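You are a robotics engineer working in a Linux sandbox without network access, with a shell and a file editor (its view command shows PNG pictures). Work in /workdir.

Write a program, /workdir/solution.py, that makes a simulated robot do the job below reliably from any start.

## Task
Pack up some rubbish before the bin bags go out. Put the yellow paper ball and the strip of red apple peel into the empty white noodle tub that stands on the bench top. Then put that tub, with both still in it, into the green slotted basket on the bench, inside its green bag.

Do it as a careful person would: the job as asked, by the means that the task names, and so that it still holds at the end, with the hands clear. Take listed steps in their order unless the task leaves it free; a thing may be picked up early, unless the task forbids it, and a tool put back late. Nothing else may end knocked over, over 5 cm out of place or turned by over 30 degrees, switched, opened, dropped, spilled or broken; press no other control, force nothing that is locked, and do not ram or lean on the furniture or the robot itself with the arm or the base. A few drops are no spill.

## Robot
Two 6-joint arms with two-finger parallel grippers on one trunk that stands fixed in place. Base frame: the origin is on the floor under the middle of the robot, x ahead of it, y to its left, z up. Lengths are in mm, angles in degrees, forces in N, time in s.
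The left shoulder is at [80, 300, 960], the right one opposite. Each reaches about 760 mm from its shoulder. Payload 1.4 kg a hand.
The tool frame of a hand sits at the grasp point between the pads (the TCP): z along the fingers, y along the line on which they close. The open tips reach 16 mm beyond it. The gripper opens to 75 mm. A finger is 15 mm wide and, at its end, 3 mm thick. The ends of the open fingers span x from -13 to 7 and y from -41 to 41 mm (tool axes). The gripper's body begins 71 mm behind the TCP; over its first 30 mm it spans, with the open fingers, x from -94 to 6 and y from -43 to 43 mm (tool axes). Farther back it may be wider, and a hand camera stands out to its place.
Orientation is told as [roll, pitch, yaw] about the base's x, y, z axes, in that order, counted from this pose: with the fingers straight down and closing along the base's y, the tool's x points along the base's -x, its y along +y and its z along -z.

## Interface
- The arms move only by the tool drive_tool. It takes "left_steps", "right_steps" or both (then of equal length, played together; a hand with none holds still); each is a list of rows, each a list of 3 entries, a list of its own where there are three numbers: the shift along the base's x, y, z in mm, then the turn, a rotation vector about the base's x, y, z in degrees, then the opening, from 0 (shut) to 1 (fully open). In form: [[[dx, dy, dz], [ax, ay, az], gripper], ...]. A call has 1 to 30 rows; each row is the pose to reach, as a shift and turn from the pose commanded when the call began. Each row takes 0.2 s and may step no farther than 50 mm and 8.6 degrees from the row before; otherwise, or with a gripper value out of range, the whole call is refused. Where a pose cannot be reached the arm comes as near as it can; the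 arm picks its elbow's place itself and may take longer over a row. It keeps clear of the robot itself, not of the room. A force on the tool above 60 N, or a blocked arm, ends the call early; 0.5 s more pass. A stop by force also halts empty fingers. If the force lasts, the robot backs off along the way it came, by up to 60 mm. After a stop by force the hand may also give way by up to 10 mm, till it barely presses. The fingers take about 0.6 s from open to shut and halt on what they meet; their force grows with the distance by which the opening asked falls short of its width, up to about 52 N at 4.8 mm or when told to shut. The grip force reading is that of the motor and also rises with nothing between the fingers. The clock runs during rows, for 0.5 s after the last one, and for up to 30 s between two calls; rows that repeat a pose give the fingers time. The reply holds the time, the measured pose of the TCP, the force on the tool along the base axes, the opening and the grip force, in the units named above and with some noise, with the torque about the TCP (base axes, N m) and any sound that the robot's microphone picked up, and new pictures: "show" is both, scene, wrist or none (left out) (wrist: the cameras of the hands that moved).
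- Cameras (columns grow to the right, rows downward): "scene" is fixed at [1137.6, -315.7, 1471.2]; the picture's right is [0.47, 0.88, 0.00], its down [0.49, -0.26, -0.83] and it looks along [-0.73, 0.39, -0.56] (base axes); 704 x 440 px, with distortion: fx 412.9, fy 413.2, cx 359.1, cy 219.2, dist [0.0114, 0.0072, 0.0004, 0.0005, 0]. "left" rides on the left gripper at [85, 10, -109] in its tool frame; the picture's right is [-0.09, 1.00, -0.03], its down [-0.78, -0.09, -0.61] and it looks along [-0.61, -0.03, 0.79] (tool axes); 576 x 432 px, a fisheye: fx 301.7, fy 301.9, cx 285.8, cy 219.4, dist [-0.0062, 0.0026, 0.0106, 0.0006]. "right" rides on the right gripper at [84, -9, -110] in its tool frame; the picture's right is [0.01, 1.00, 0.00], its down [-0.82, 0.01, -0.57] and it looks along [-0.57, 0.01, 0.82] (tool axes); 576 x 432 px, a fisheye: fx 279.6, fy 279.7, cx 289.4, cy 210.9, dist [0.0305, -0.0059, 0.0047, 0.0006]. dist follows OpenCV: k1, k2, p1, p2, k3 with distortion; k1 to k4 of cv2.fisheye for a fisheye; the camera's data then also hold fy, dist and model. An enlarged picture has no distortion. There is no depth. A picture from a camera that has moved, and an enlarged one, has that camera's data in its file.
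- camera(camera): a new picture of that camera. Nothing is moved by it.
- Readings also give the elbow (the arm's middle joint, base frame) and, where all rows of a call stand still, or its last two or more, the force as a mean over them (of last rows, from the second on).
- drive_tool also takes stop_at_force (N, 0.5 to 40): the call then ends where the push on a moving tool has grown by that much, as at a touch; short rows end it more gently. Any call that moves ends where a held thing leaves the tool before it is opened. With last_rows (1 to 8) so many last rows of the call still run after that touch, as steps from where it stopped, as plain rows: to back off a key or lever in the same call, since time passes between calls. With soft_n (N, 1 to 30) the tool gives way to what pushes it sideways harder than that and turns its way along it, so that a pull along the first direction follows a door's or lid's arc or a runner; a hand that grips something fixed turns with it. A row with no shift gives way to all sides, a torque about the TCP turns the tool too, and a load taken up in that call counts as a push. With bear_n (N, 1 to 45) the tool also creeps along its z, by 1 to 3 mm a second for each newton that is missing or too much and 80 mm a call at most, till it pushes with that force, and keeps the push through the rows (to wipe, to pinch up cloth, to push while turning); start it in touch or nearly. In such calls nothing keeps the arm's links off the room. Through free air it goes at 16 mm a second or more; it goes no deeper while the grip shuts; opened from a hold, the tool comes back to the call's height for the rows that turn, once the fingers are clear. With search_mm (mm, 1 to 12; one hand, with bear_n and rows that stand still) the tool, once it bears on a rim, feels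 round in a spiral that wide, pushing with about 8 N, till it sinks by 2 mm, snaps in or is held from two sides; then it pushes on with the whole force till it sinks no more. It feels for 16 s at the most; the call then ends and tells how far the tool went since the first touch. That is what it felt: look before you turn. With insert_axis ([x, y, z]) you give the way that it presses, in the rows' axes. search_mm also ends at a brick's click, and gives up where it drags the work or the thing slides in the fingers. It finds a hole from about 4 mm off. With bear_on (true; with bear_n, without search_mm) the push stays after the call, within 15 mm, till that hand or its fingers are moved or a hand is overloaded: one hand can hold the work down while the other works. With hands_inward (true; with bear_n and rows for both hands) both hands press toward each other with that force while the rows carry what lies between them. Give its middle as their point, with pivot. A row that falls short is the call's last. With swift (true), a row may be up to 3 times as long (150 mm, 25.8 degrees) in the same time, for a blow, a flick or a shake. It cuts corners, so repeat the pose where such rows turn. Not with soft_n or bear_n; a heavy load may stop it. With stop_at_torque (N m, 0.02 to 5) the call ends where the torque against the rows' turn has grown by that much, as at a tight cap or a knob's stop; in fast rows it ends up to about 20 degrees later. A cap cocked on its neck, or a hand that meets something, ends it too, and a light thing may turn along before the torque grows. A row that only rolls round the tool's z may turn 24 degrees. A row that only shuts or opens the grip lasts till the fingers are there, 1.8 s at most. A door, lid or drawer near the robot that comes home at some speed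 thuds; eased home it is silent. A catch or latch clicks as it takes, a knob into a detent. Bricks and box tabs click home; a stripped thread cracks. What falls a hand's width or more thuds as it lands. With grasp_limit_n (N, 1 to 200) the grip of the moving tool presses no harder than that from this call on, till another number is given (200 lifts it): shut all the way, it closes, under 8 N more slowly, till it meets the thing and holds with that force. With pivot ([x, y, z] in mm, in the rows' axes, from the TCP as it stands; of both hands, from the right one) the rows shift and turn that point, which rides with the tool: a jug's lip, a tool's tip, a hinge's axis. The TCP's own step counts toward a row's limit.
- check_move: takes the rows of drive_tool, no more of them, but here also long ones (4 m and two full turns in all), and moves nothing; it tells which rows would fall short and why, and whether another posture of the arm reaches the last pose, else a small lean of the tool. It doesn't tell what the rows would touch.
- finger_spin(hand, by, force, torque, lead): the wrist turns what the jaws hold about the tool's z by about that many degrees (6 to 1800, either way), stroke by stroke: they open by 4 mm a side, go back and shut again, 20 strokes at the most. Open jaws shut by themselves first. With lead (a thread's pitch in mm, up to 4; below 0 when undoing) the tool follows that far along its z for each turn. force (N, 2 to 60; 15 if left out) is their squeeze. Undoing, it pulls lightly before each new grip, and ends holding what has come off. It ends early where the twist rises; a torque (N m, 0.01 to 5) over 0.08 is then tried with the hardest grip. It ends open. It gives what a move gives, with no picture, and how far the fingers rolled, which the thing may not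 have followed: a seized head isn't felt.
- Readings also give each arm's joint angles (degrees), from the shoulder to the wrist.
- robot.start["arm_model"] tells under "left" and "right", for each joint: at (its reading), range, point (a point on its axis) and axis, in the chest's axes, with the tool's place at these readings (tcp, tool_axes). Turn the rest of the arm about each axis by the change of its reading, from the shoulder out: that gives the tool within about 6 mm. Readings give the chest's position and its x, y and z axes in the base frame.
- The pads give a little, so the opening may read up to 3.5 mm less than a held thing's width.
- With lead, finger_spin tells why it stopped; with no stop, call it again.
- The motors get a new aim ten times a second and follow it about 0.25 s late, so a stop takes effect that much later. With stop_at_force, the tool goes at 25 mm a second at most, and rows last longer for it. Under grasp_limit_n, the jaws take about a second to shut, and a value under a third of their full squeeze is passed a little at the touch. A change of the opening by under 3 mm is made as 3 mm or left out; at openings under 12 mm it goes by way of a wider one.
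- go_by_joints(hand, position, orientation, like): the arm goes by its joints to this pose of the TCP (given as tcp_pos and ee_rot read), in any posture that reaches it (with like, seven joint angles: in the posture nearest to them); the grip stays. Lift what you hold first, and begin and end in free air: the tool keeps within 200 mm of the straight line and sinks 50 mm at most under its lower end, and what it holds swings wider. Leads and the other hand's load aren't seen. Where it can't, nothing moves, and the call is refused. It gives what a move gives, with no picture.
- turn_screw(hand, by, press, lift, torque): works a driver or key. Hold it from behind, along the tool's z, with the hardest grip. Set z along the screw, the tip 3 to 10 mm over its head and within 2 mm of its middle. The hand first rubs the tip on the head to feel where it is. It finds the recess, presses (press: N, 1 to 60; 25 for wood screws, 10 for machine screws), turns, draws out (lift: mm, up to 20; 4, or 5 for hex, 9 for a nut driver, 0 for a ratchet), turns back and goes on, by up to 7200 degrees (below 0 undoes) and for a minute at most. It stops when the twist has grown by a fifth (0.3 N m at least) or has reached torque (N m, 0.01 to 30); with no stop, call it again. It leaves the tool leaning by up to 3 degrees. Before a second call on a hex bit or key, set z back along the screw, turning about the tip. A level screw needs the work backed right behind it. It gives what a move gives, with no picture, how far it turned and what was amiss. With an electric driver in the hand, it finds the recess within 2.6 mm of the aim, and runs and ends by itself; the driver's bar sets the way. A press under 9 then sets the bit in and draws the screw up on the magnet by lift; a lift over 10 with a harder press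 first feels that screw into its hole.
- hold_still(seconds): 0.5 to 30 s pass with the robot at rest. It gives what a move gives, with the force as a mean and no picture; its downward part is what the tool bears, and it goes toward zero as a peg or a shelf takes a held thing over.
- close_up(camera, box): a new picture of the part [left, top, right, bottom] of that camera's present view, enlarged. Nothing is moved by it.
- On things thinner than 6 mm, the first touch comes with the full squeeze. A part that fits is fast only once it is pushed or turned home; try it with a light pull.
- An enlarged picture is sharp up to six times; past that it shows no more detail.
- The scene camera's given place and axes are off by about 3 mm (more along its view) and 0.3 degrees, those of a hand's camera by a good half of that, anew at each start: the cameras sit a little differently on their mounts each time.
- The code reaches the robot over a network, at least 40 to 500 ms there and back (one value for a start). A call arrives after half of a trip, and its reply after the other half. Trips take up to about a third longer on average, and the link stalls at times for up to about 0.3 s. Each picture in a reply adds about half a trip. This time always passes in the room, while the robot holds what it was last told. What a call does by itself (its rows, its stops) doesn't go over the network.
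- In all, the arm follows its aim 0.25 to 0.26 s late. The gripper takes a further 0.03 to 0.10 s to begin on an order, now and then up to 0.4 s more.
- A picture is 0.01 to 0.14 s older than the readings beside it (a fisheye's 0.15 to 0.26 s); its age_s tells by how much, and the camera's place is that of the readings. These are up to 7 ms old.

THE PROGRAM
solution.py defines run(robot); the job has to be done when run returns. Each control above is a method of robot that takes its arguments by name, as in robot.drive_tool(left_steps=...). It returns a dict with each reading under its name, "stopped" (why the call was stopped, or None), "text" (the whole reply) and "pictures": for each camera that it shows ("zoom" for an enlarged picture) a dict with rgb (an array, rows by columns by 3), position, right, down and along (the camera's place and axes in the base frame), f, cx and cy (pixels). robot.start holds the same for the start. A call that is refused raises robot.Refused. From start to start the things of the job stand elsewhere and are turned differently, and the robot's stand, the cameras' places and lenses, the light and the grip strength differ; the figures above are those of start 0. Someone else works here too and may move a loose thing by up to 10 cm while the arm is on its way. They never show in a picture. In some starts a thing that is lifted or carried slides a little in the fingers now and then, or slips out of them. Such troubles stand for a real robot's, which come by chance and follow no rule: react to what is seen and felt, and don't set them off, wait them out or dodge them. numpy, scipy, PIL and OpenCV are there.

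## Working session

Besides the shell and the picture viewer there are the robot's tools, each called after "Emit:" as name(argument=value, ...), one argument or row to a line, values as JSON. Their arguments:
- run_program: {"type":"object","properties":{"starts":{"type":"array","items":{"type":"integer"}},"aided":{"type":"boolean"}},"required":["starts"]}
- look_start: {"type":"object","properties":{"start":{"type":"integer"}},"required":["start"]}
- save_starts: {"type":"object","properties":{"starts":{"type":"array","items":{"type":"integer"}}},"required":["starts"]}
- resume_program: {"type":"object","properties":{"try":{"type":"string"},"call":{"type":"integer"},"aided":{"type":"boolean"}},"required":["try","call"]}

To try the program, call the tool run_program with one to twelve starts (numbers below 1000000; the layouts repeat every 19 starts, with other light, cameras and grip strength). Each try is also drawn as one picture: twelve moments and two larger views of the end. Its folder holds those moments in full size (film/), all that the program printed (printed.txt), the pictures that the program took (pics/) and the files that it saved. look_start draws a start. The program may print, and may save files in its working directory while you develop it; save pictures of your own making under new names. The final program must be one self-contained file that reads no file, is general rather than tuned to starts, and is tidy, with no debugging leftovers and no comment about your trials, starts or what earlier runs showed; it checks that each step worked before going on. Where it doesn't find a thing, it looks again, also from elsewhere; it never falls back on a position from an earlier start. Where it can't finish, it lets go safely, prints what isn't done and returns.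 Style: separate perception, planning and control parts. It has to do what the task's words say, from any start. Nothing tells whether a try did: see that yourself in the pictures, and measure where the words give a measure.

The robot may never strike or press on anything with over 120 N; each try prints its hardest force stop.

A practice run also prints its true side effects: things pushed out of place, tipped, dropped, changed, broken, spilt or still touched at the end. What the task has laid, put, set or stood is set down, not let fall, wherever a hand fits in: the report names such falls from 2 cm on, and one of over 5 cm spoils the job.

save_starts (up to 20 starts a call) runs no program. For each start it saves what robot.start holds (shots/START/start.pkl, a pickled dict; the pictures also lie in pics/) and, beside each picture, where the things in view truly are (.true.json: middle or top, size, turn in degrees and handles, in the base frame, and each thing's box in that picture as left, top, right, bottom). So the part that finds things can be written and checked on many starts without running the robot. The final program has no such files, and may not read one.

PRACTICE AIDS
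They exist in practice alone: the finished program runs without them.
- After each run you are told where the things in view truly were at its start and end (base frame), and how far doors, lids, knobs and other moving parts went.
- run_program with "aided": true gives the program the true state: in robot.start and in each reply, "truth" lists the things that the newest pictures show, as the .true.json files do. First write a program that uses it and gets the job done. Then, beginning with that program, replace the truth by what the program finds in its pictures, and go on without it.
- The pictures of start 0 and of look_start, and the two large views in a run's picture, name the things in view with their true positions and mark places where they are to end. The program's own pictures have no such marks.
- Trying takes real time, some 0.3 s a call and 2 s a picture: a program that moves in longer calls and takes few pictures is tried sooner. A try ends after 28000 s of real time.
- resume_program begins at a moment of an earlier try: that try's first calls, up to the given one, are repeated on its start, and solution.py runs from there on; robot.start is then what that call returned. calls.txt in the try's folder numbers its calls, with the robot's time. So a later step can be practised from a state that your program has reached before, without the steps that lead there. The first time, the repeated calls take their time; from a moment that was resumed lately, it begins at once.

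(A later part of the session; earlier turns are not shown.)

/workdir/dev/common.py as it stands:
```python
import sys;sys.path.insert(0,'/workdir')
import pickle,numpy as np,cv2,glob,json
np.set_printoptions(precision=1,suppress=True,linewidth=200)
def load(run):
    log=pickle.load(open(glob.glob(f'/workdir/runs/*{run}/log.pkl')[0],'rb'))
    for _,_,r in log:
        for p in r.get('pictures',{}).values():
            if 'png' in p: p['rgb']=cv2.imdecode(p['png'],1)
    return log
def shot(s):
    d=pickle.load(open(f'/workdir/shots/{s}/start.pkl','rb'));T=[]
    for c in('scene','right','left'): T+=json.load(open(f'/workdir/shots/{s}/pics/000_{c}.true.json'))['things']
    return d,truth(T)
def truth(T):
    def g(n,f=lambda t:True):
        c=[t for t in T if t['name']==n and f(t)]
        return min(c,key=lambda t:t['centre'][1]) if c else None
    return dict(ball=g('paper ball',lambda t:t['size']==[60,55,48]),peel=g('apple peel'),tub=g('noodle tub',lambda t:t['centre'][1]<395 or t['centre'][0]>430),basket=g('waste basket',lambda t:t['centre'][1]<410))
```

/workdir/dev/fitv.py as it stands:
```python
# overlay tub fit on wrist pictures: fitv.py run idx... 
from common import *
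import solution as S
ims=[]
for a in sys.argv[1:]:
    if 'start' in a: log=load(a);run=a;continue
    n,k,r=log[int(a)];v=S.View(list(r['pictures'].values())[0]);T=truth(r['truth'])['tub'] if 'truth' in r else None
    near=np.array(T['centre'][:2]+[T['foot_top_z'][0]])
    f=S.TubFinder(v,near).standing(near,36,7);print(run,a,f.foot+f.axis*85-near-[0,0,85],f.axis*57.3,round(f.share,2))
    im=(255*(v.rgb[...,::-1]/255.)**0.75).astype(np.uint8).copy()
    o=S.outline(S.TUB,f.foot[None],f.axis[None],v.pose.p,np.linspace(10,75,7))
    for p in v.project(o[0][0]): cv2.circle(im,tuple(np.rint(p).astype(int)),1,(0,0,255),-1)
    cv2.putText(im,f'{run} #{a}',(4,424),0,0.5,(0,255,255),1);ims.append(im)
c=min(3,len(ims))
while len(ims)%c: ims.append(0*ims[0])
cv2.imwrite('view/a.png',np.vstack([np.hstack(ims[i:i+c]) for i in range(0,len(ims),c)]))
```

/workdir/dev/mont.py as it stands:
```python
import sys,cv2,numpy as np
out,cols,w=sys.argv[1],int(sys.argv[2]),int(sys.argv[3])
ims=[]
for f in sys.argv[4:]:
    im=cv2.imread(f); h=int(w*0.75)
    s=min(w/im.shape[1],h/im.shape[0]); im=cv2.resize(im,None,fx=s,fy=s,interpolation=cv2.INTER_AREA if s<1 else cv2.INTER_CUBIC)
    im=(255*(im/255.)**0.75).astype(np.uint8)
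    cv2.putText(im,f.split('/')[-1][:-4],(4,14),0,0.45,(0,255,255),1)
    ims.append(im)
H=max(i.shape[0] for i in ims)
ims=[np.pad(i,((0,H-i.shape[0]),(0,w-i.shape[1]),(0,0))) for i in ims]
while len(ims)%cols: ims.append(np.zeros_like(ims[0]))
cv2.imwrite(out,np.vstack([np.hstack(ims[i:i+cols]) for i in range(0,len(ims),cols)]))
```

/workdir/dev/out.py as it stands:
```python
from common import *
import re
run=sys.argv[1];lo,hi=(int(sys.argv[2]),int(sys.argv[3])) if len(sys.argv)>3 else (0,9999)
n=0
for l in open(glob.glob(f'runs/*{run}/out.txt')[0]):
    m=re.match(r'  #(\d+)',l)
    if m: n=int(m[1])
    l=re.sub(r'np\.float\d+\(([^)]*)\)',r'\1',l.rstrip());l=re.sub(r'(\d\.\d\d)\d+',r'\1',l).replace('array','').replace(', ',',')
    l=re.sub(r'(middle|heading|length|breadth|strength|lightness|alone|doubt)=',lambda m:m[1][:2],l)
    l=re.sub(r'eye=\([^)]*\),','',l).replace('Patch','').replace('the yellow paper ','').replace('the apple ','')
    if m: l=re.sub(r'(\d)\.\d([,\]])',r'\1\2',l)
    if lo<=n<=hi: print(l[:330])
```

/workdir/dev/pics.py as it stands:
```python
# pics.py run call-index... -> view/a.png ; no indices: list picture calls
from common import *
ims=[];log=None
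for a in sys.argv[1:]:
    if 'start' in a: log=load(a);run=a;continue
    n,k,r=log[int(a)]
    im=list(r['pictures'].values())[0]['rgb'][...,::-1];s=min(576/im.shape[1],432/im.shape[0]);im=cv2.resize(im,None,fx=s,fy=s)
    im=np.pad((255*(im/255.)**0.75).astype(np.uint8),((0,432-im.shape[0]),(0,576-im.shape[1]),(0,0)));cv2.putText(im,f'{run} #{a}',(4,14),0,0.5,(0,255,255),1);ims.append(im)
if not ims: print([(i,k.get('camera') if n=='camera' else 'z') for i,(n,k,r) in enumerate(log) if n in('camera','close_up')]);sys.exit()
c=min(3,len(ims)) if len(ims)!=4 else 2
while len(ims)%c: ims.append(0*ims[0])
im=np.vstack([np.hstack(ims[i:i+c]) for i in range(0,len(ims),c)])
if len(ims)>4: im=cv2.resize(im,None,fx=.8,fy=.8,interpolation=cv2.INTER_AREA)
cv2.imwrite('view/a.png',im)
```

Emit:
run_program(
  starts=[61,63,64,68],
  aided=true,
)

```text
start 61: the program crashed; ended at 88 s after 53 calls; force stops 0; side effects: none; picture: runs/009_start61/film.png
truly, at the start (base frame, mm): paper ball middle [627.0, 28.0, 790.0], turned -177.0 degrees; noodle tub middle [406.0, 191.0, 809.0], turned -147.0 degrees; apple peel middle [468.0, -16.0, 772.0], turned 168.0 degrees; waste basket middle [529.0, 376.0, 872.0], turned 46.0 degrees; green basket's bag middle [528.0, 376.0, 905.0]; green basket's bag drawstring middle [529.0, 385.0, 907.0]; black bin's bag middle [335.0, 601.0, 912.0]; black waste bin middle [333.0, 605.0, 886.0], turned 46.0 degrees; black bin's bag drawstring middle [336.0, 604.0, 935.0]; outer folded bag strip middle [689.0, 224.0, 778.0], its own corners [[572.0, 189.0, 767.0], [659.0, 106.0, 767.0], [733.0, 184.0, 767.0], [646.0, 267.0, 767.0]], 37% lying open; bin bag roll middle [703.0, 239.0, 785.0], turned -44.0 degrees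; inner folded bag strip middle [702.0, 239.0, 783.0], its own corners [[647.0, 267.0, 767.0], [733.0, 184.0, 767.0], [748.0, 199.0, 768.0], [661.0, 282.0, 768.0]], 15% lying open
truly, at the end (base frame, mm): paper ball middle [391.0, 220.0, 794.0], turned -168.0 degrees; noodle tub middle [402.0, 202.0, 809.0], turned -148.0 degrees; apple peel middle [441.0, 205.0, 774.0], turned -86.0 degrees; waste basket middle [529.0, 376.0, 872.0], turned 46.0 degrees; green basket's bag middle [528.0, 377.0, 905.0]; green basket's bag drawstring middle [529.0, 386.0, 906.0]; outer folded bag strip middle [689.0, 224.0, 778.0], its own corners [[572.0, 189.0, 767.0], [659.0, 106.0, 767.0], [733.0, 184.0, 767.0], [646.0, 267.0, 767.0]], 37% lying open; bin bag roll middle [703.0, 239.0, 785.0], turned -44.0 degrees; inner folded bag strip middle [702.0, 239.0, 783.0], its own corners [[647.0, 267.0, 767.0], [733.0, 184.0, 767.0], [748.0, 199.0, 768.0], [661.0, 282.0, 768.0]], 15% lying open; paper ball middle [769.0, 62.0, 787.0], turned -21.0 degrees; black bin's bag middle [335.0, 601.0, 912.0]
Traceback (most recent call last):
  File "solution.py", line 1445, in run
    try: _run(L)
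         ~~~~^^^
  File "solution.py", line 1415, in run
    job.carry_out()
    ~~~~~~~~~~~~~^^
  File "solution.py", line 1407, in carry_out
    self.put_tub_in_basket()
    ~~~~~~~~~~~~~~~~~~~~~~^^
  File "solution.py", line 1368, in put_tub_in_basket
    tub_in_tool = self.take_tub(arm, grip, grasp)
  File "solution.py", line 1332, in take_tub
    self.sight_tub(arm)
    ~~~~~~~~~~~~~~^^^^^
TypeError: Job.sight_tub() missing 2 required positional arguments: 'view' and 'slack'

start 63: the program crashed; ended at 92 s after 53 calls; force stops 0; side effects: none; picture: runs/009_start63/film.png
truly, at the start (base frame, mm): paper ball middle [670.0, -171.0, 791.0], turned 0.0 degrees; noodle tub middle [494.0, 68.0, 810.0], turned 87.0 degrees; apple peel middle [612.0, -99.0, 772.0], turned -32.0 degrees; waste basket middle [585.0, 315.0, 872.0], turned 43.0 degrees; black bin's bag middle [403.0, 550.0, 912.0]; black waste bin middle [400.0, 555.0, 887.0], turned 43.0 degrees; black bin's bag drawstring middle [403.0, 553.0, 936.0]; green basket's bag middle [584.0, 316.0, 906.0]; green basket's bag drawstring middle [585.0, 325.0, 908.0]
truly, at the end (base frame, mm): paper ball middle [476.0, 92.0, 795.0], turned 67.0 degrees; noodle tub middle [485.0, 77.0, 810.0], turned 89.0 degrees; waste basket middle [585.0, 315.0, 872.0], turned 43.0 degrees; green basket's bag middle [584.0, 316.0, 906.0]; green basket's bag drawstring middle [585.0, 325.0, 908.0]; outer folded bag strip middle [737.0, 156.0, 779.0], its own corners [[619.0, 127.0, 767.0], [701.0, 40.0, 767.0], [779.0, 114.0, 768.0], [696.0, 201.0, 768.0]], 37% lying open; bin bag roll middle [752.0, 170.0, 786.0], turned -47.0 degrees; inner folded bag strip middle [751.0, 170.0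, 783.0], its own corners [[697.0, 201.0, 767.0], [779.0, 114.0, 768.0], [795.0, 129.0, 768.0], [713.0, 216.0, 768.0]], 15% lying open; paper ball middle [810.0, -10.0, 787.0], turned -24.0 degrees
Traceback (most recent call last):
  File "solution.py", line 1445, in run
    try: _run(L)
         ~~~~^^^
  File "solution.py", line 1415, in run
    job.carry_out()
    ~~~~~~~~~~~~~^^
  File "solution.py", line 1407, in carry_out
    self.put_tub_in_basket()
    ~~~~~~~~~~~~~~~~~~~~~~^^
  File "solution.py", line 1368, in put_tub_in_basket
    tub_in_tool = self.take_tub(arm, grip, grasp)
  File "solution.py", line 1332, in take_tub
    self.sight_tub(arm)
    ~~~~~~~~~~~~~~^^^^^
TypeError: Job.sight_tub() missing 2 required positional arguments: 'view' and 'slack'

start 64: the program crashed; ended at 90 s after 53 calls; force stops 0; side effects: none; picture: runs/009_start64/film.png
truly, at the start (base frame, mm): paper ball middle [639.0, -25.0, 775.0], turned 34.0 degrees; noodle tub middle [484.0, -17.0, 794.0], turned 58.0 degrees; apple peel middle [598.0, -210.0, 757.0], turned -144.0 degrees; waste basket middle [528.0, 300.0, 857.0], turned 49.0 degrees; black bin's bag middle [322.0, 514.0, 897.0]; black waste bin middle [319.0, 518.0, 871.0], turned 49.0 degrees; black bin's bag drawstring middle [322.0, 517.0, 920.0]; green basket's bag middle [526.0, 300.0, 890.0]; green basket's bag drawstring middle [527.0, 309.0, 893.0]; waste basket middle [599.0, 568.0, 857.0], turned 49.0 degrees; outer folded bag strip middle [696.0, 158.0, 763.0], its own corners [[581.0, 116.0, 752.0], [673.0, 38.0, 752.0], [742.0, 119.0, 752.0], [651.0, 197.0, 752.0]], 37% lying open; bin bag roll middle [709.0, 173.0, 770.0], turned -41.0 degrees; inner folded bag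 strip middle [709.0, 173.0, 768.0], its own corners [[651.0, 198.0, 752.0], [743.0, 120.0, 752.0], [757.0, 136.0, 753.0], [665.0, 214.0, 753.0]], 15% lying open
truly, at the end (base frame, mm): paper ball middle [481.0, -51.0, 779.0], turned -5.0 degrees; noodle tub middle [482.0, -30.0, 794.0], turned 52.0 degrees; apple peel middle [507.0, -2.0, 760.0], turned 141.0 degrees; waste basket middle [528.0, 300.0, 857.0], turned 49.0 degrees; outer folded bag strip middle [696.0, 158.0, 763.0], its own corners [[581.0, 116.0, 752.0], [673.0, 38.0, 752.0], [742.0, 119.0, 752.0], [651.0, 197.0, 752.0]], 37% lying open; green basket's bag middle [526.0, 300.0, 890.0]; green basket's bag drawstring middle [527.0, 309.0, 893.0]; bin bag roll middle [709.0, 173.0, 770.0], turned -41.0 degrees; inner folded bag strip middle [709.0, 173.0, 768.0], its own corners [[651.0, 198.0, 752.0], [743.0, 120.0, 752.0], [757.0, 136.0, 753.0], [665.0, 214.0, 753.0]], 15% lying open; paper ball middle [786.0, 0.0, 774.0], turned -18.0 degrees; orange peel middle [823.0, 108.0, 758.0], turned 96.0 degrees; sponge middle [776.0, 245.0, 768.0]
Traceback (most recent call last):
  File "solution.py", line 1445, in run
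    try: _run(L)
         ~~~~^^^
  File "solution.py", line 1415, in run
    job.carry_out()
    ~~~~~~~~~~~~~^^
  File "solution.py", line 1407, in carry_out
    self.put_tub_in_basket()
    ~~~~~~~~~~~~~~~~~~~~~~^^
  File "solution.py", line 1368, in put_tub_in_basket
    tub_in_tool = self.take_tub(arm, grip, grasp)
  File "solution.py", line 1332, in take_tub
    self.sight_tub(arm)
    ~~~~~~~~~~~~~~^^^^^
TypeError: Job.sight_tub() missing 2 required positional arguments: 'view' and 'slack'

start 68: the program ran to its end; ended at 65 s after 42 calls; force stops 0; side effects: noodle tub is still touched; paper ball does not stay where it was left; picture: runs/009_start68/film.png
truly, at the start (base frame, mm): paper ball middle [670.0, -35.0, 786.0], turned -107.0 degrees; noodle tub middle [497.0, 118.0, 805.0], turned -40.0 degrees; apple peel middle [415.0, 48.0, 768.0], turned -147.0 degrees; waste basket middle [540.0, 350.0, 868.0], turned 42.0 degrees; green basket's bag middle [539.0, 351.0, 901.0]; green basket's bag drawstring middle [541.0, 359.0, 904.0]; black bin's bag middle [365.0, 590.0, 908.0]; black waste bin middle [362.0, 594.0, 882.0], turned 42.0 degrees; black bin's bag drawstring middle [366.0, 593.0, 931.0]; outer folded bag strip middle [688.0, 187.0, 774.0], its own corners [[569.0, 161.0, 763.0], [648.0, 71.0, 763.0], [728.0, 143.0, 763.0], [648.0, 232.0, 763.0]], 37% lying open; bin bag roll middle [703.0, 200.0, 781.0], turned -48.0 degrees; inner folded bag strip middle [702.0, 200.0, 779.0], its own corners [[649.0, 233.0, 763.0], [729.0, 143.0, 763.0], [745.0, 157.0, 763.0], [665.0, 247.0, 763.0]], 15% lying open
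truly, at the end (base frame, mm): paper ball middle [271.0, -295.0, 1111.0], turned -143.0 degrees; noodle tub middle [266.0, -303.0, 1126.0], turned -92.0 degrees; apple peel middle [415.0, 48.0, 768.0], turned -147.0 degrees; waste basket middle [540.0, 350.0, 868.0], turned 42.0 degrees; green basket's bag middle [539.0, 351.0, 901.0]; green basket's bag drawstring middle [541.0, 359.0, 904.0]; black bin's bag drawstring middle [366.0, 593.0, 931.0]; black bin's bag middle [365.0, 590.0, 908.0]; black waste bin middle [362.0, 594.0, 882.0], turned 42.0 degrees
```

```bash
cd /workdir && python dev/ev.py $(ls runs | tail -1 | cut -c1-3)
```

```text
== runs/009_start61
#15w48 ball[-1,5,2]h26t2 | #19w41 tub[3,3,0]h43t0 | #20w54 ball[-8,-9,-24]h30t2 tub[-3,0,2]h45t2 | #37w14 peel[0,-4,0]h6t0 | #42w20 peel[3,1,-22]h8t55 | #43w20 ball[-7,1,0]h28t0 tub[-2,4,0]h43t0
== runs/009_start63
#20w53 ball[-3,-2,-18]h28t0 | #42w19 peel[3,-5,-10]h8t47 | #44w31 tub[-5,6,0]h43t0
== runs/009_start64
#20w54 ball[-7,4,-25]h30t2 tub[-5,1,2]h45t2 | #21w54 tub[3,-4,-2]h43t0 | #41w14 ball[8,-8,1]h29t0 tub[7,-2,1]h44t0 | #42w20 peel[2,4,-9]h9t45 | #43w20 tub[-2,-3,0]h43t0 | #44w32 peel[-2,-6,0]h9t45 tub[-5,-2,0]h43t0
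== runs/009_start68
#19w42 tub[-2,-4,0]h43t0 | #20w50 ball[-10,-10,-4]h30t2 tub[-4,-3,1]h44t2 | #25w50 tub[-13,44,26]h172t56
    TROUBLE the tub isn't where it was
    TROUBLE the tub wasn't found
    TROUBLE the tub wasn't found
    TROUBLE the yellow paper ball wasn't found
```

```bash
cd /workdir && python dev/out.py 009_start68 6 27; python dev/out.py 009_start64 6 46 | grep -v '^sight [bp]\|^grasp'; python dev/fitv.py 009_start68 18 009_start64 18 009_start61 18; cp view/a.png view/b.png; python dev/pics.py 009_start68 14 24 009_start64 14; python dev/mont.py view/a.png 1 1728 view/b.png view/a.png
```

```text
  #9 t11.8 r n13 d[237,242,6] p[635,-61,895] r[0,-45,22] F[0,0,1] w75.1 g0.0
sight ball [(mi([663.6,-33.3,797.5]),he-144.60,le47.45,br43.71,hue=90.19,st0.46,li-0.05,al0.66,do0.01)]
in tool [ 39.4  16.3 107.2]
grasp [673.1 -27.3 791.9] [-0.  46.   0.2] 9.64
  #11 t14.3 r n8 d[17,25,-58] p[650,-35,835] r[0,-46,24] F[-7,-3,0] w75.1 g0.0
sight ball [(mi([659.7,-34.4,791.9]),he-149.63,le49.73,br44.61,hue=91.42,st0.45,li-0.12,al0.87,do0.01)]
in tool [20.2 -1.8 46.9]
grasp [669.3 -29.2 788.8] [-0.  44.8 -0.1] 8.89
  #13 t16.4 r n6 d[11,1,-46] p[665,-32,793] r[-0,-45,23] F[-8,-3,1] w75.1 g0.2
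sight ball [(mi([662.5,-36.5,788.8]),he-151.21,le50.33,br45.93,hue=91.40,st0.44,li-0.23,al0.54,do0.04)]
in tool [ 0.9 -0.8  7.4]
  #15 t19.1 r n2 d[0,0,0] p[665,-33,791] r[-0,-44,24] F[-15,-6,1] w48.3 g7.1
  #16 t20.9 r n6 d[-29,-13,83] p[634,-45,859] r[-0,-44,24] F[13,6,-0] w42.4 g9.3
release [14.2  6.3 45.6  4.6 34.1  5.1] 15.89
  #17 t24.2 r n11 d[-201,91,57] p[433,43,925] r[6,-33,44] F[2,1,1] w41.9 g6.0
sight right [495.9 134.7 772.9] [-1.2 -3.9 57.2] 0.84
   foot [492.5 124.  765.7] skew [-3.9  1.2  0. ]
release [12.8  6.1 44.2  5.1 31.9  5. ] 14.39
  #19 t28.7 r n16 d[61,88,-115] p[491,132,803] r[8,-34,45] F[10,10,-1] w41.9 g6.1
release lag [ -2.7  -2.  -11.4]
  #20 t34.5 r n2 d[0,0,0] p[490,132,802] r[8,-34,45] F[0,1,-0] w49.7 g0.1
  #21 t36.1 r n5 d[3,-1,31] p[495,132,836] r[5,-34,47] F[-3,-4,-1] w49.7 g0.0
  #22 t41.9 r n2 d[0,0,0] p[495,131,833] r[5,-34,47] F[5,5,0] w50.0 g0.1
  #23 t43.7 r n6 d[-5,-10,78] p[489,121,904] r[5,-36,46] F[-0,-1,-2] w50.0 g0.0
  #25 t49.2 r n23 d[-13,29,-0] p[476,153,925] r[-31,12,136] F[-4,-5,0] w50.2 g0.2
sight right [470.5 189.5 733. ] [-1.2 -1.2 57.3] 0.6
  #27 t51.6 r n4 d[-46,37,-11] p[432,188,911] r[-30,15,141] F[-1,-5,-0] w50.2 g0.1
sight right [375.5 183.9 777.6] [ 0.9  1.2 57.3] 0.41
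TROUBLE the tub isn't where it was
  #9 t11.3 r n13 d[213,256,-18] p[608,-46,869] r[-0,-38,30] F[-13,-6,-1] w75.0 g0.0
in tool [ 31.1   5.6 104.3]
  #11 t13.5 r n7 d[14,14,-55] p[624,-33,813] r[0,-39,31] F[-10,-4,1] w75.0 g0.1
in tool [12.7  0.9 48.8]
  #13 t15.4 r n6 d[10,7,-45] p[635,-25,773] r[1,-39,31] F[-4,-2,1] w75.0 g0.1
in tool [-2.1 -0.4  5. ]
  #15 t17.9 r n2 d[0,0,0] p[635,-23,770] r[1,-39,31] F[-11,-5,1] w47.9 g5.9
  #16 t19.7 r n6 d[-22,-19,82] p[612,-38,839] r[1,-38,31] F[8,5,-0] w41.3 g7.5
release [ 12.2  -5.8  48.9 -57.8  31.7  -5.2] 17.62
  #17 t24.0 r n16 d[-199,74,64] p[412,32,905] r[-7,-31,-19] F[8,10,1] w41.3 g7.9
sight right [485.6 -17.1 753.6] [-1.5 -1.1 57.3] 0.84
   foot [481.6 -20.1 752.7] skew [-1.1  1.5  0. ]
release [ 12.2  -5.8  48.9 -57.8  31.7  -5.2] 17.62
  #19 t28.0 r n15 d[72,-65,-118] p[486,-30,800] r[-4,-32,-22] F[-0,-1,0] w41.3 g7.9
release lag [-0.4 -0.9 -0.6]
  #20 t29.2 r n2 d[0,0,0] p[487,-30,799] r[-4,-32,-21] F[-1,-1,0] w54.2 g0.2
  #21 t30.6 r n4 d[2,6,30] p[484,-26,816] r[-2,-30,-23] F[5,6,-2] w54.2 g0.0
  #22 t31.9 r n2 d[0,0,0] p[484,-25,816] r[-2,-30,-23] F[1,1,-2] w66.3 g0.0
  #23 t33.7 r n6 d[-6,5,64] p[480,-21,878] r[-2,-30,-23] F[5,3,-1] w66.3 g0.1
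  #25 t40.3 r n29 d[11,50,10] p[493,27,904] r[-20,13,121] F[-0,-2,0] w66.3 g0.1
sight right [477.3 -20.2 754.5] [ 1.1 -1.1 57.3] 0.95
in tub {'ball': ([  4.1,-16.4, 28. ])}
locate (mi([ 598. ,-208.5, 756.8]),he-145.24,le45.08,br10.57,hue=5.57,st0.82,li-1.32,al1.0,do0.00)
  #29 t45.3 r n18 d[89,-250,-34] p[579,-217,870] r[-1,-16,34] F[-12,-2,-1] w39.3 g0.2
in tool [ 20.1  -2.1 109. ]
  #31 t47.4 r n7 d[-3,-3,-58] p[580,-221,813] r[-0,-15,33] F[0,-0,1] w39.3 g0.0
in tool [ 2.2 -0.2 55. ]
  #33 t49.6 r n7 d[7,4,-38] p[585,-219,775] r[-0,-15,32] F[-3,-0,1] w39.3 g0.0
  #34 t50.8 r n3 d[-2,0,-8] p[584,-219,769] r[-0,-15,32] F[-0,0,2] w39.3 g0.2
touch 2 5.85 [-1.1 -0.7 -0.9]
  #35 t51.9 r n3 d[3,1,-3] p[584,-219,768] r[-0,-15,32] F[-5,-2,3] w39.4 g0.3
touch 8 -0.94 [-0.9 -0.6 -1.1]
in tool [-4.3  0.4 11.5]
  #37 t54.9 r n2 d[0,0,0] p[588,-215,768] r[-0,-16,33] F[-6,-2,2] w13.8 g10.6
  #38 t56.6 r n6 d[-5,-7,98] p[579,-220,846] r[-0,-16,33] F[-7,-1,-2] w13.8 g9.9
release [  5.7  33.3  16.6 -50.9  29.7  22.7] 7.64
  #39 t60.4 r n13 d[-189,194,60] p[392,-31,912] r[27,-27,-30] F[1,1,-0] w13.8 g10.3
sight right [478.  -20.6 746.9] [ 2.3 -0.6 57.3] 0.94
   foot [484.4 -22.4 750.3] skew [-1.8 -0.7 -0. ]
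release [  5.7  33.3  16.6 -50.9  29.7  22.7] 7.86
  #41 t65.1 r n18 d[98,37,-147] p[495,7,779] r[27,-25,-30] F[3,1,3] w13.8 g10.2
release lag [0.6 1.6 4.2]
  #42 t66.2 r n2 d[0,0,0] p[495,8,779] r[27,-25,-30] F[-0,-1,1] w19.7 g0.1
  #43 t68.1 r n6 d[1,-13,23] p[489,-4,788] r[19,-23,-26] F[-0,-0,0] w19.7 g0.0
  #44 t69.2 r n2 d[0,0,0] p[491,-2,792] r[19,-24,-26] F[-1,0,0] w31.8 g0.0
  #45 t71.2 r n7 d[-5,-11,88] p[484,-16,869] r[18,-23,-25] F[2,2,-3] w31.8 g0.1
009_start68 18 [-3.1 10.5 11. ] [-1.2 -3.7 57.2] 0.84
009_start64 18 [-1.2 -1.6  3.5] [-1.3 -1.1 57.3] 0.83
009_start61 18 [-1.4 -2.5 -7.7] [ 1.5  0.8 57.3] 0.97
```

View /workdir/view/a.png

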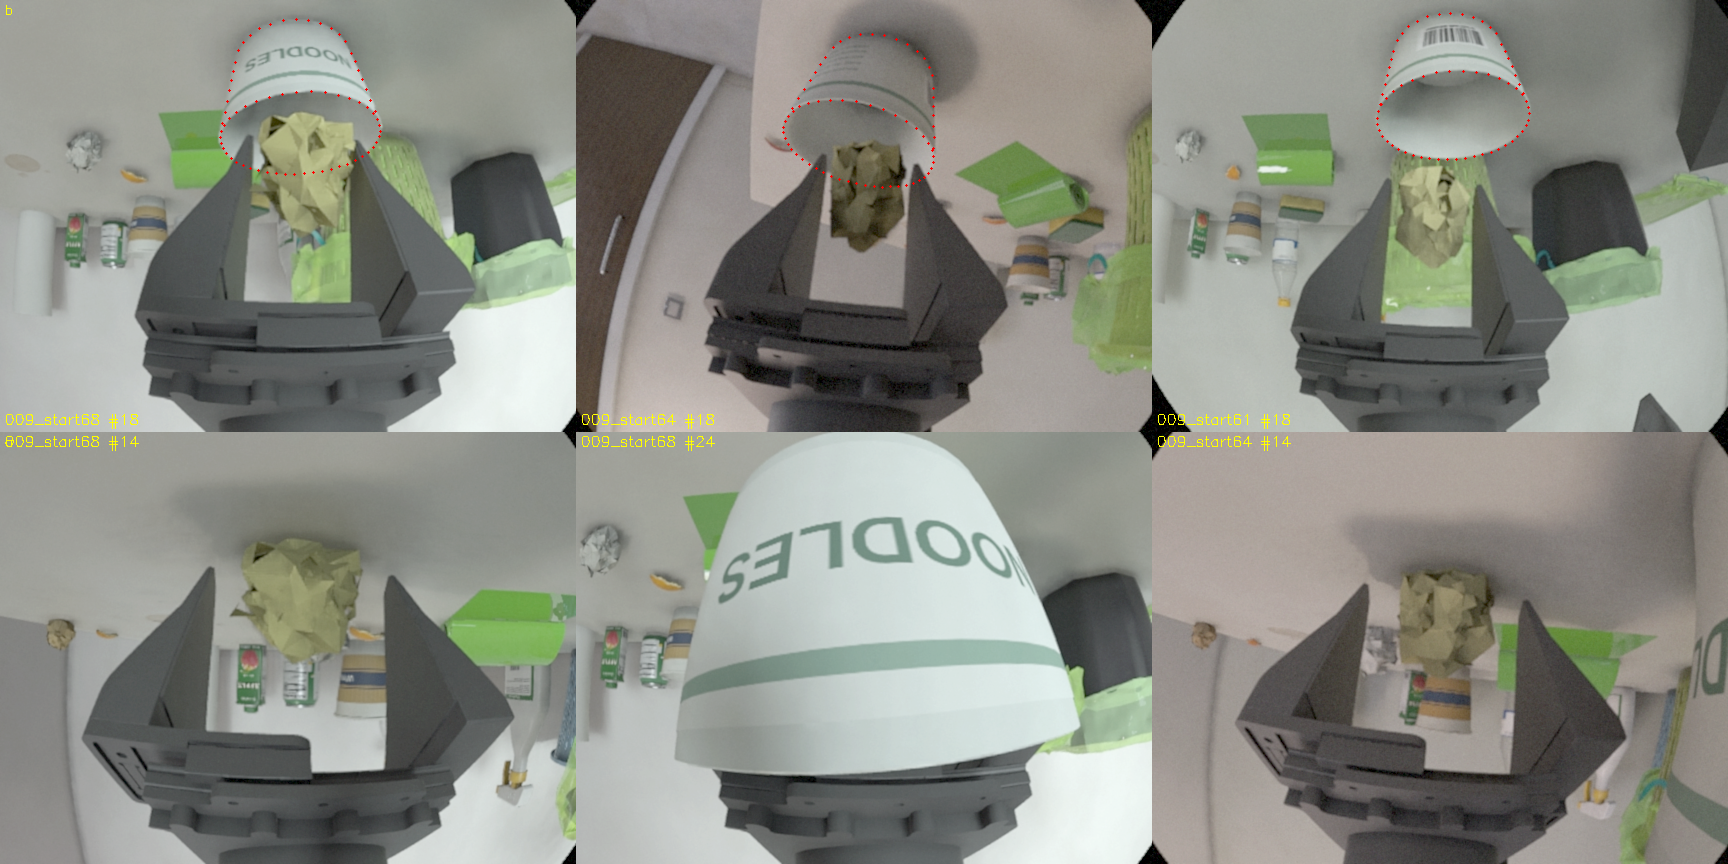

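```bash
cd /workdir && wc -l src/* && cat src/a_head.py && cat src/d_arm.py
```

```text
  139 src/a_head.py
  473 src/b_see.py
  405 src/c_plan.py
   99 src/d_arm.py
   65 src/e_aided.py
  303 src/e_task.py
   27 src/x_log.py
 1511 total
"""Put the yellow paper ball and the apple peel into the noodle tub, then the tub into the green basket.

Lengths are in mm and angles in degrees, in the robot's base frame unless a name says otherwise.
"""
from dataclasses import dataclass, replace

import cv2
import numpy as np
from scipy import ndimage
from scipy.spatial.transform import Rotation


@dataclass(frozen=True)
class Vessel:
    """An open, truncated cone."""
    foot: float
    rim: float
    height: float

    def radius_at(self, z):
        return self.foot + (self.rim - self.foot) * np.clip(z / self.height, 0, 1)


TUB = Vessel(foot=51.5, rim=61.2, height=85.0)
BASKET = Vessel(foot=72.0, rim=103.5, height=210.0)
BASKET_INSIDE = Vessel(foot=68.0, rim=94.0, height=210.0)
BASKET_WITH_BAG = Vessel(foot=85.0, rim=128.0, height=232.0)
BALL_RADIUS = 28.0
BALL_MIDDLE = 24.0
PEEL_MIDDLE = 7.0
UP = np.array([0.0, 0.0, 1.0])


def unit(v):
    return v / np.linalg.norm(v, axis=-1, keepdims=True)


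def turn(axes, *angles):
    """Rotation matrices from fixed-axis Euler angles, which may be arrays."""
    total = np.eye(3)
    for axis, angle in zip(axes, angles):
        cross = np.cross(np.eye(3), np.eye(3)["xyz".index(axis)])
        angle = np.radians(angle)[..., None, None]
        total = (np.eye(3) + np.sin(angle) * cross + (1 - np.cos(angle)) * (cross @ cross)) @ total
    return total


def turn_by(vector):
    return Rotation.from_rotvec(np.array(vector, float), degrees=True).as_matrix()


def turn_between(start, end):
    """Rotation vector, in base axes, that takes one orientation to the other."""
    return Rotation.from_matrix(end @ np.swapaxes(start, -1, -2)).as_rotvec(degrees=True)


def levelling(axis):
    """The least rotation that sets an axis upright."""
    normal = np.cross(axis, UP)
    size = np.linalg.norm(normal)
    return turn_by(normal * np.degrees(np.arctan2(size, axis[2])) / max(size, 1e-9))


def ring(radius, z, count):
    angle = np.linspace(0, 2 * np.pi, count, endpoint=False)
    return np.c_[radius * np.cos(angle), radius * np.sin(angle), np.full(count, float(z))]


TUB_POINTS = np.vstack([ring(TUB.foot, 0, 16), ring(TUB.rim, TUB.height, 16)])


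def strung(corners, step=14.0):
    """Points along a polyline."""
    corners = np.array(corners, float)
    parts = [np.linspace(a, b, int(np.linalg.norm(b - a) / step) + 1, endpoint=False)
             for a, b in zip(corners, corners[1:])]
    return np.vstack(parts + [corners[-1:]])


def excess(value):
    return np.maximum(value, 0.0)


def best_of(cost, bounds, rounds, crowd=150):
    """Minimise by differential evolution. The cost takes a row for each variable and a column for each candidate."""
    random = np.random.default_rng(0)
    low, high = np.array(bounds, float).T
    x = random.uniform(low, high, (crowd, len(low)))
    x[0] = (low + high) / 2
    value = cost(x.T)
    for done in np.arange(rounds) / rounds:
        leaders = x[random.choice(np.argsort(value)[:max(3, int(crowd * 0.5 * (1 - done) ** 2))], crowd)]
        stride = random.uniform(0.4, 0.9, (crowd, 1))
        trial = x + stride * (leaders - x + x[random.permutation(crowd)] - x[random.permutation(crowd)])
        trial = np.clip(np.where(random.random(x.shape) < 0.9, trial, x), low, high)
        tried = cost(trial.T)
        better = tried < value
        x[better], value[better] = trial[better], tried[better]
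    return x[value.argmin()], value.min()


def around(centre, span):
    return list(zip(np.subtract(centre, span), np.add(centre, span)))


def grid(centre, span, step):
    """Points on a level square about the centre."""
    ticks = np.arange(-span, span + step / 2, step)
    return centre + np.array([(x, y, 0.0) for x in ticks for y in ticks])


@dataclass
class Pose:
    """A frame, or a stack of frames: origin p, and axes as the columns of R."""
    p: np.ndarray
    R: np.ndarray

    def place(self, points):
        """Points of this frame, given as rows, in the outer frame."""
        return self.p[..., None, :] + np.asarray(points, float) @ np.swapaxes(self.R, -1, -2)

    def point(self, point):
        return self.p + self.R @ np.asarray(point, float)

    def local(self, points):
        return (points - self.p) @ self.R

    def times(self, other):
        return Pose(self.point(other.p), self.R @ other.R)

    def inverse(self):
        return Pose(-self.p @ self.R, self.R.T)

    def shifted(self, shift):
        return Pose(self.p + shift, self.R)

    def toward(self, other, part):
        return Pose(self.p + part * (other.p - self.p), turn_by(part * turn_between(self.R, other.R)) @ self.R)


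# ---------------------------------------------------------------------------------------------
# Control
# ---------------------------------------------------------------------------------------------

def separation(a, b):
    """Distance between two poses, where a degree of turn counts as 5.5 mm."""
    return max(np.linalg.norm(b.p - a.p), 5.5 * np.linalg.norm(turn_between(a.R, b.R)), 1e-6)


def paced(way, speed):
    """One pose for each row along the way, easing in and out; speed is in mm a second."""
    run = np.r_[0, np.cumsum([separation(a, b) for a, b in zip(way, way[1:])])]
    count = int(np.ceil(run[-1] / (0.2 * speed))) + 2
    pace = np.minimum(1, np.minimum(np.arange(count) + 1, count - np.arange(count)) / 3)
    marks = np.interp(np.cumsum(pace) / pace.sum() * run[-1], run, np.arange(len(way)))
    index = np.minimum(marks.astype(int), len(way) - 2)
    return [way[i].toward(way[i + 1], mark - i) for i, mark in zip(index, marks)]


def within_row_limits(start, poses):
    rows = []
    for a, b in zip([start] + poses, poses):
        count = int(np.ceil(separation(a, b) / 46))
        rows += [a.toward(b, (i + 1) / count) for i in range(count)]
    return rows


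class Trouble(Exception):
    """A step didn't work."""


class Arm:
    """One arm: turns absolute poses into the robot's relative rows and keeps the latest readings."""
    MOST_ROWS = 30

    def __init__(self, robot, side):
        self.robot, self.side, self.reading = robot, side, robot.start
        self.aim, self.opening = self.read_pose, self.width
        self.camera = self.read_pose.inverse().times(View(robot.start["pictures"][side]).pose)
        self.kin = Kinematics(robot.start["arm_model"][side], np.array(robot.start["chest position"]))
        self.plan = Planner(self.kin, self.camera)
        self.trail = np.outer([1, -1], [0.25, 0.7, 0.6, 0.45, 0.3, 0.3])
        self.load = np.empty((0, 4))

    @property
    def read_pose(self):
        return Pose(np.array(self.reading[self.side + "_tcp_pos"], float),
                    turn("xyz", *self.reading[self.side + "_ee_rot"]) @ FINGERS_DOWN)

    @property
    def pose(self):
        return self.kin.as_real(self.read_pose)

    @property
    def width(self):
        return self.reading[self.side + "_gripper_width"]

    def look(self):
        view = View(self.robot.camera(camera=self.side)["pictures"][self.side])
        view.pose = self.pose.times(self.read_pose.inverse().times(view.pose))
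        return view

    def drive(self, aims, **options):
        """Play one aim a row; aims are poses as the motors read them."""
        grip = float(np.clip(self.opening / FULL_OPENING, 0, 1))
        aims = within_row_limits(self.aim, aims)
        size = int(np.ceil(len(aims) / np.ceil(len(aims) / self.MOST_ROWS)))
        for first in range(0, len(aims), size):
            part = aims[first:first + size]
            rows = [[(aim.p - self.aim.p).tolist(), turn_between(self.aim.R, aim.R).tolist(), grip] for aim in part]
            self.reading = self.robot.drive_tool(**{self.side + "_steps": rows}, **options)
            if self.reading["stopped"]:
                self.aim = self.read_pose
                raise Trouble(f"the {self.side} arm was stopped: {self.reading['stopped']}")
            self.aim = part[-1]

    def follow(self, way, speed=160.0, free=True):
        """Move through the poses. Each soft joint is aimed ahead by as much as it has been seen to trail in free air."""
        before = self.kin.joints(self.pose)[0]
        lead, aims = self.kin.joints(self.kin.as_real(self.aim))[0] - before, []
        for pose in paced([self.pose] + list(way), speed):
            q = self.kin.joints(pose)[0]
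            step, before = q - before, q
            lead = lead + (np.where(step > 0, self.trail[0], self.trail[1]) - lead) * np.minimum(0.7, abs(step) / 0.3)
            aims.append(self.kin.as_read(self.kin.pose(q + lead)))
        self.drive(aims)
        if free:
            seen = np.clip(before + lead - self.kin.joints(self.pose)[0], -2, 2)
            for trail, moved in zip(self.trail, (step > 0.25, step < -0.25)):
                trail[moved] += 0.3 * (seen - trail)[moved]

    def shut(self, force):
        self.opening = 0.0
        self.drive([self.aim] * 2, grasp_limit_n=force)

    def open(self, opening):
        self.opening, self.load = min(opening, FULL_OPENING), np.empty((0, 4))
        self.drive([self.aim] * 2)
```

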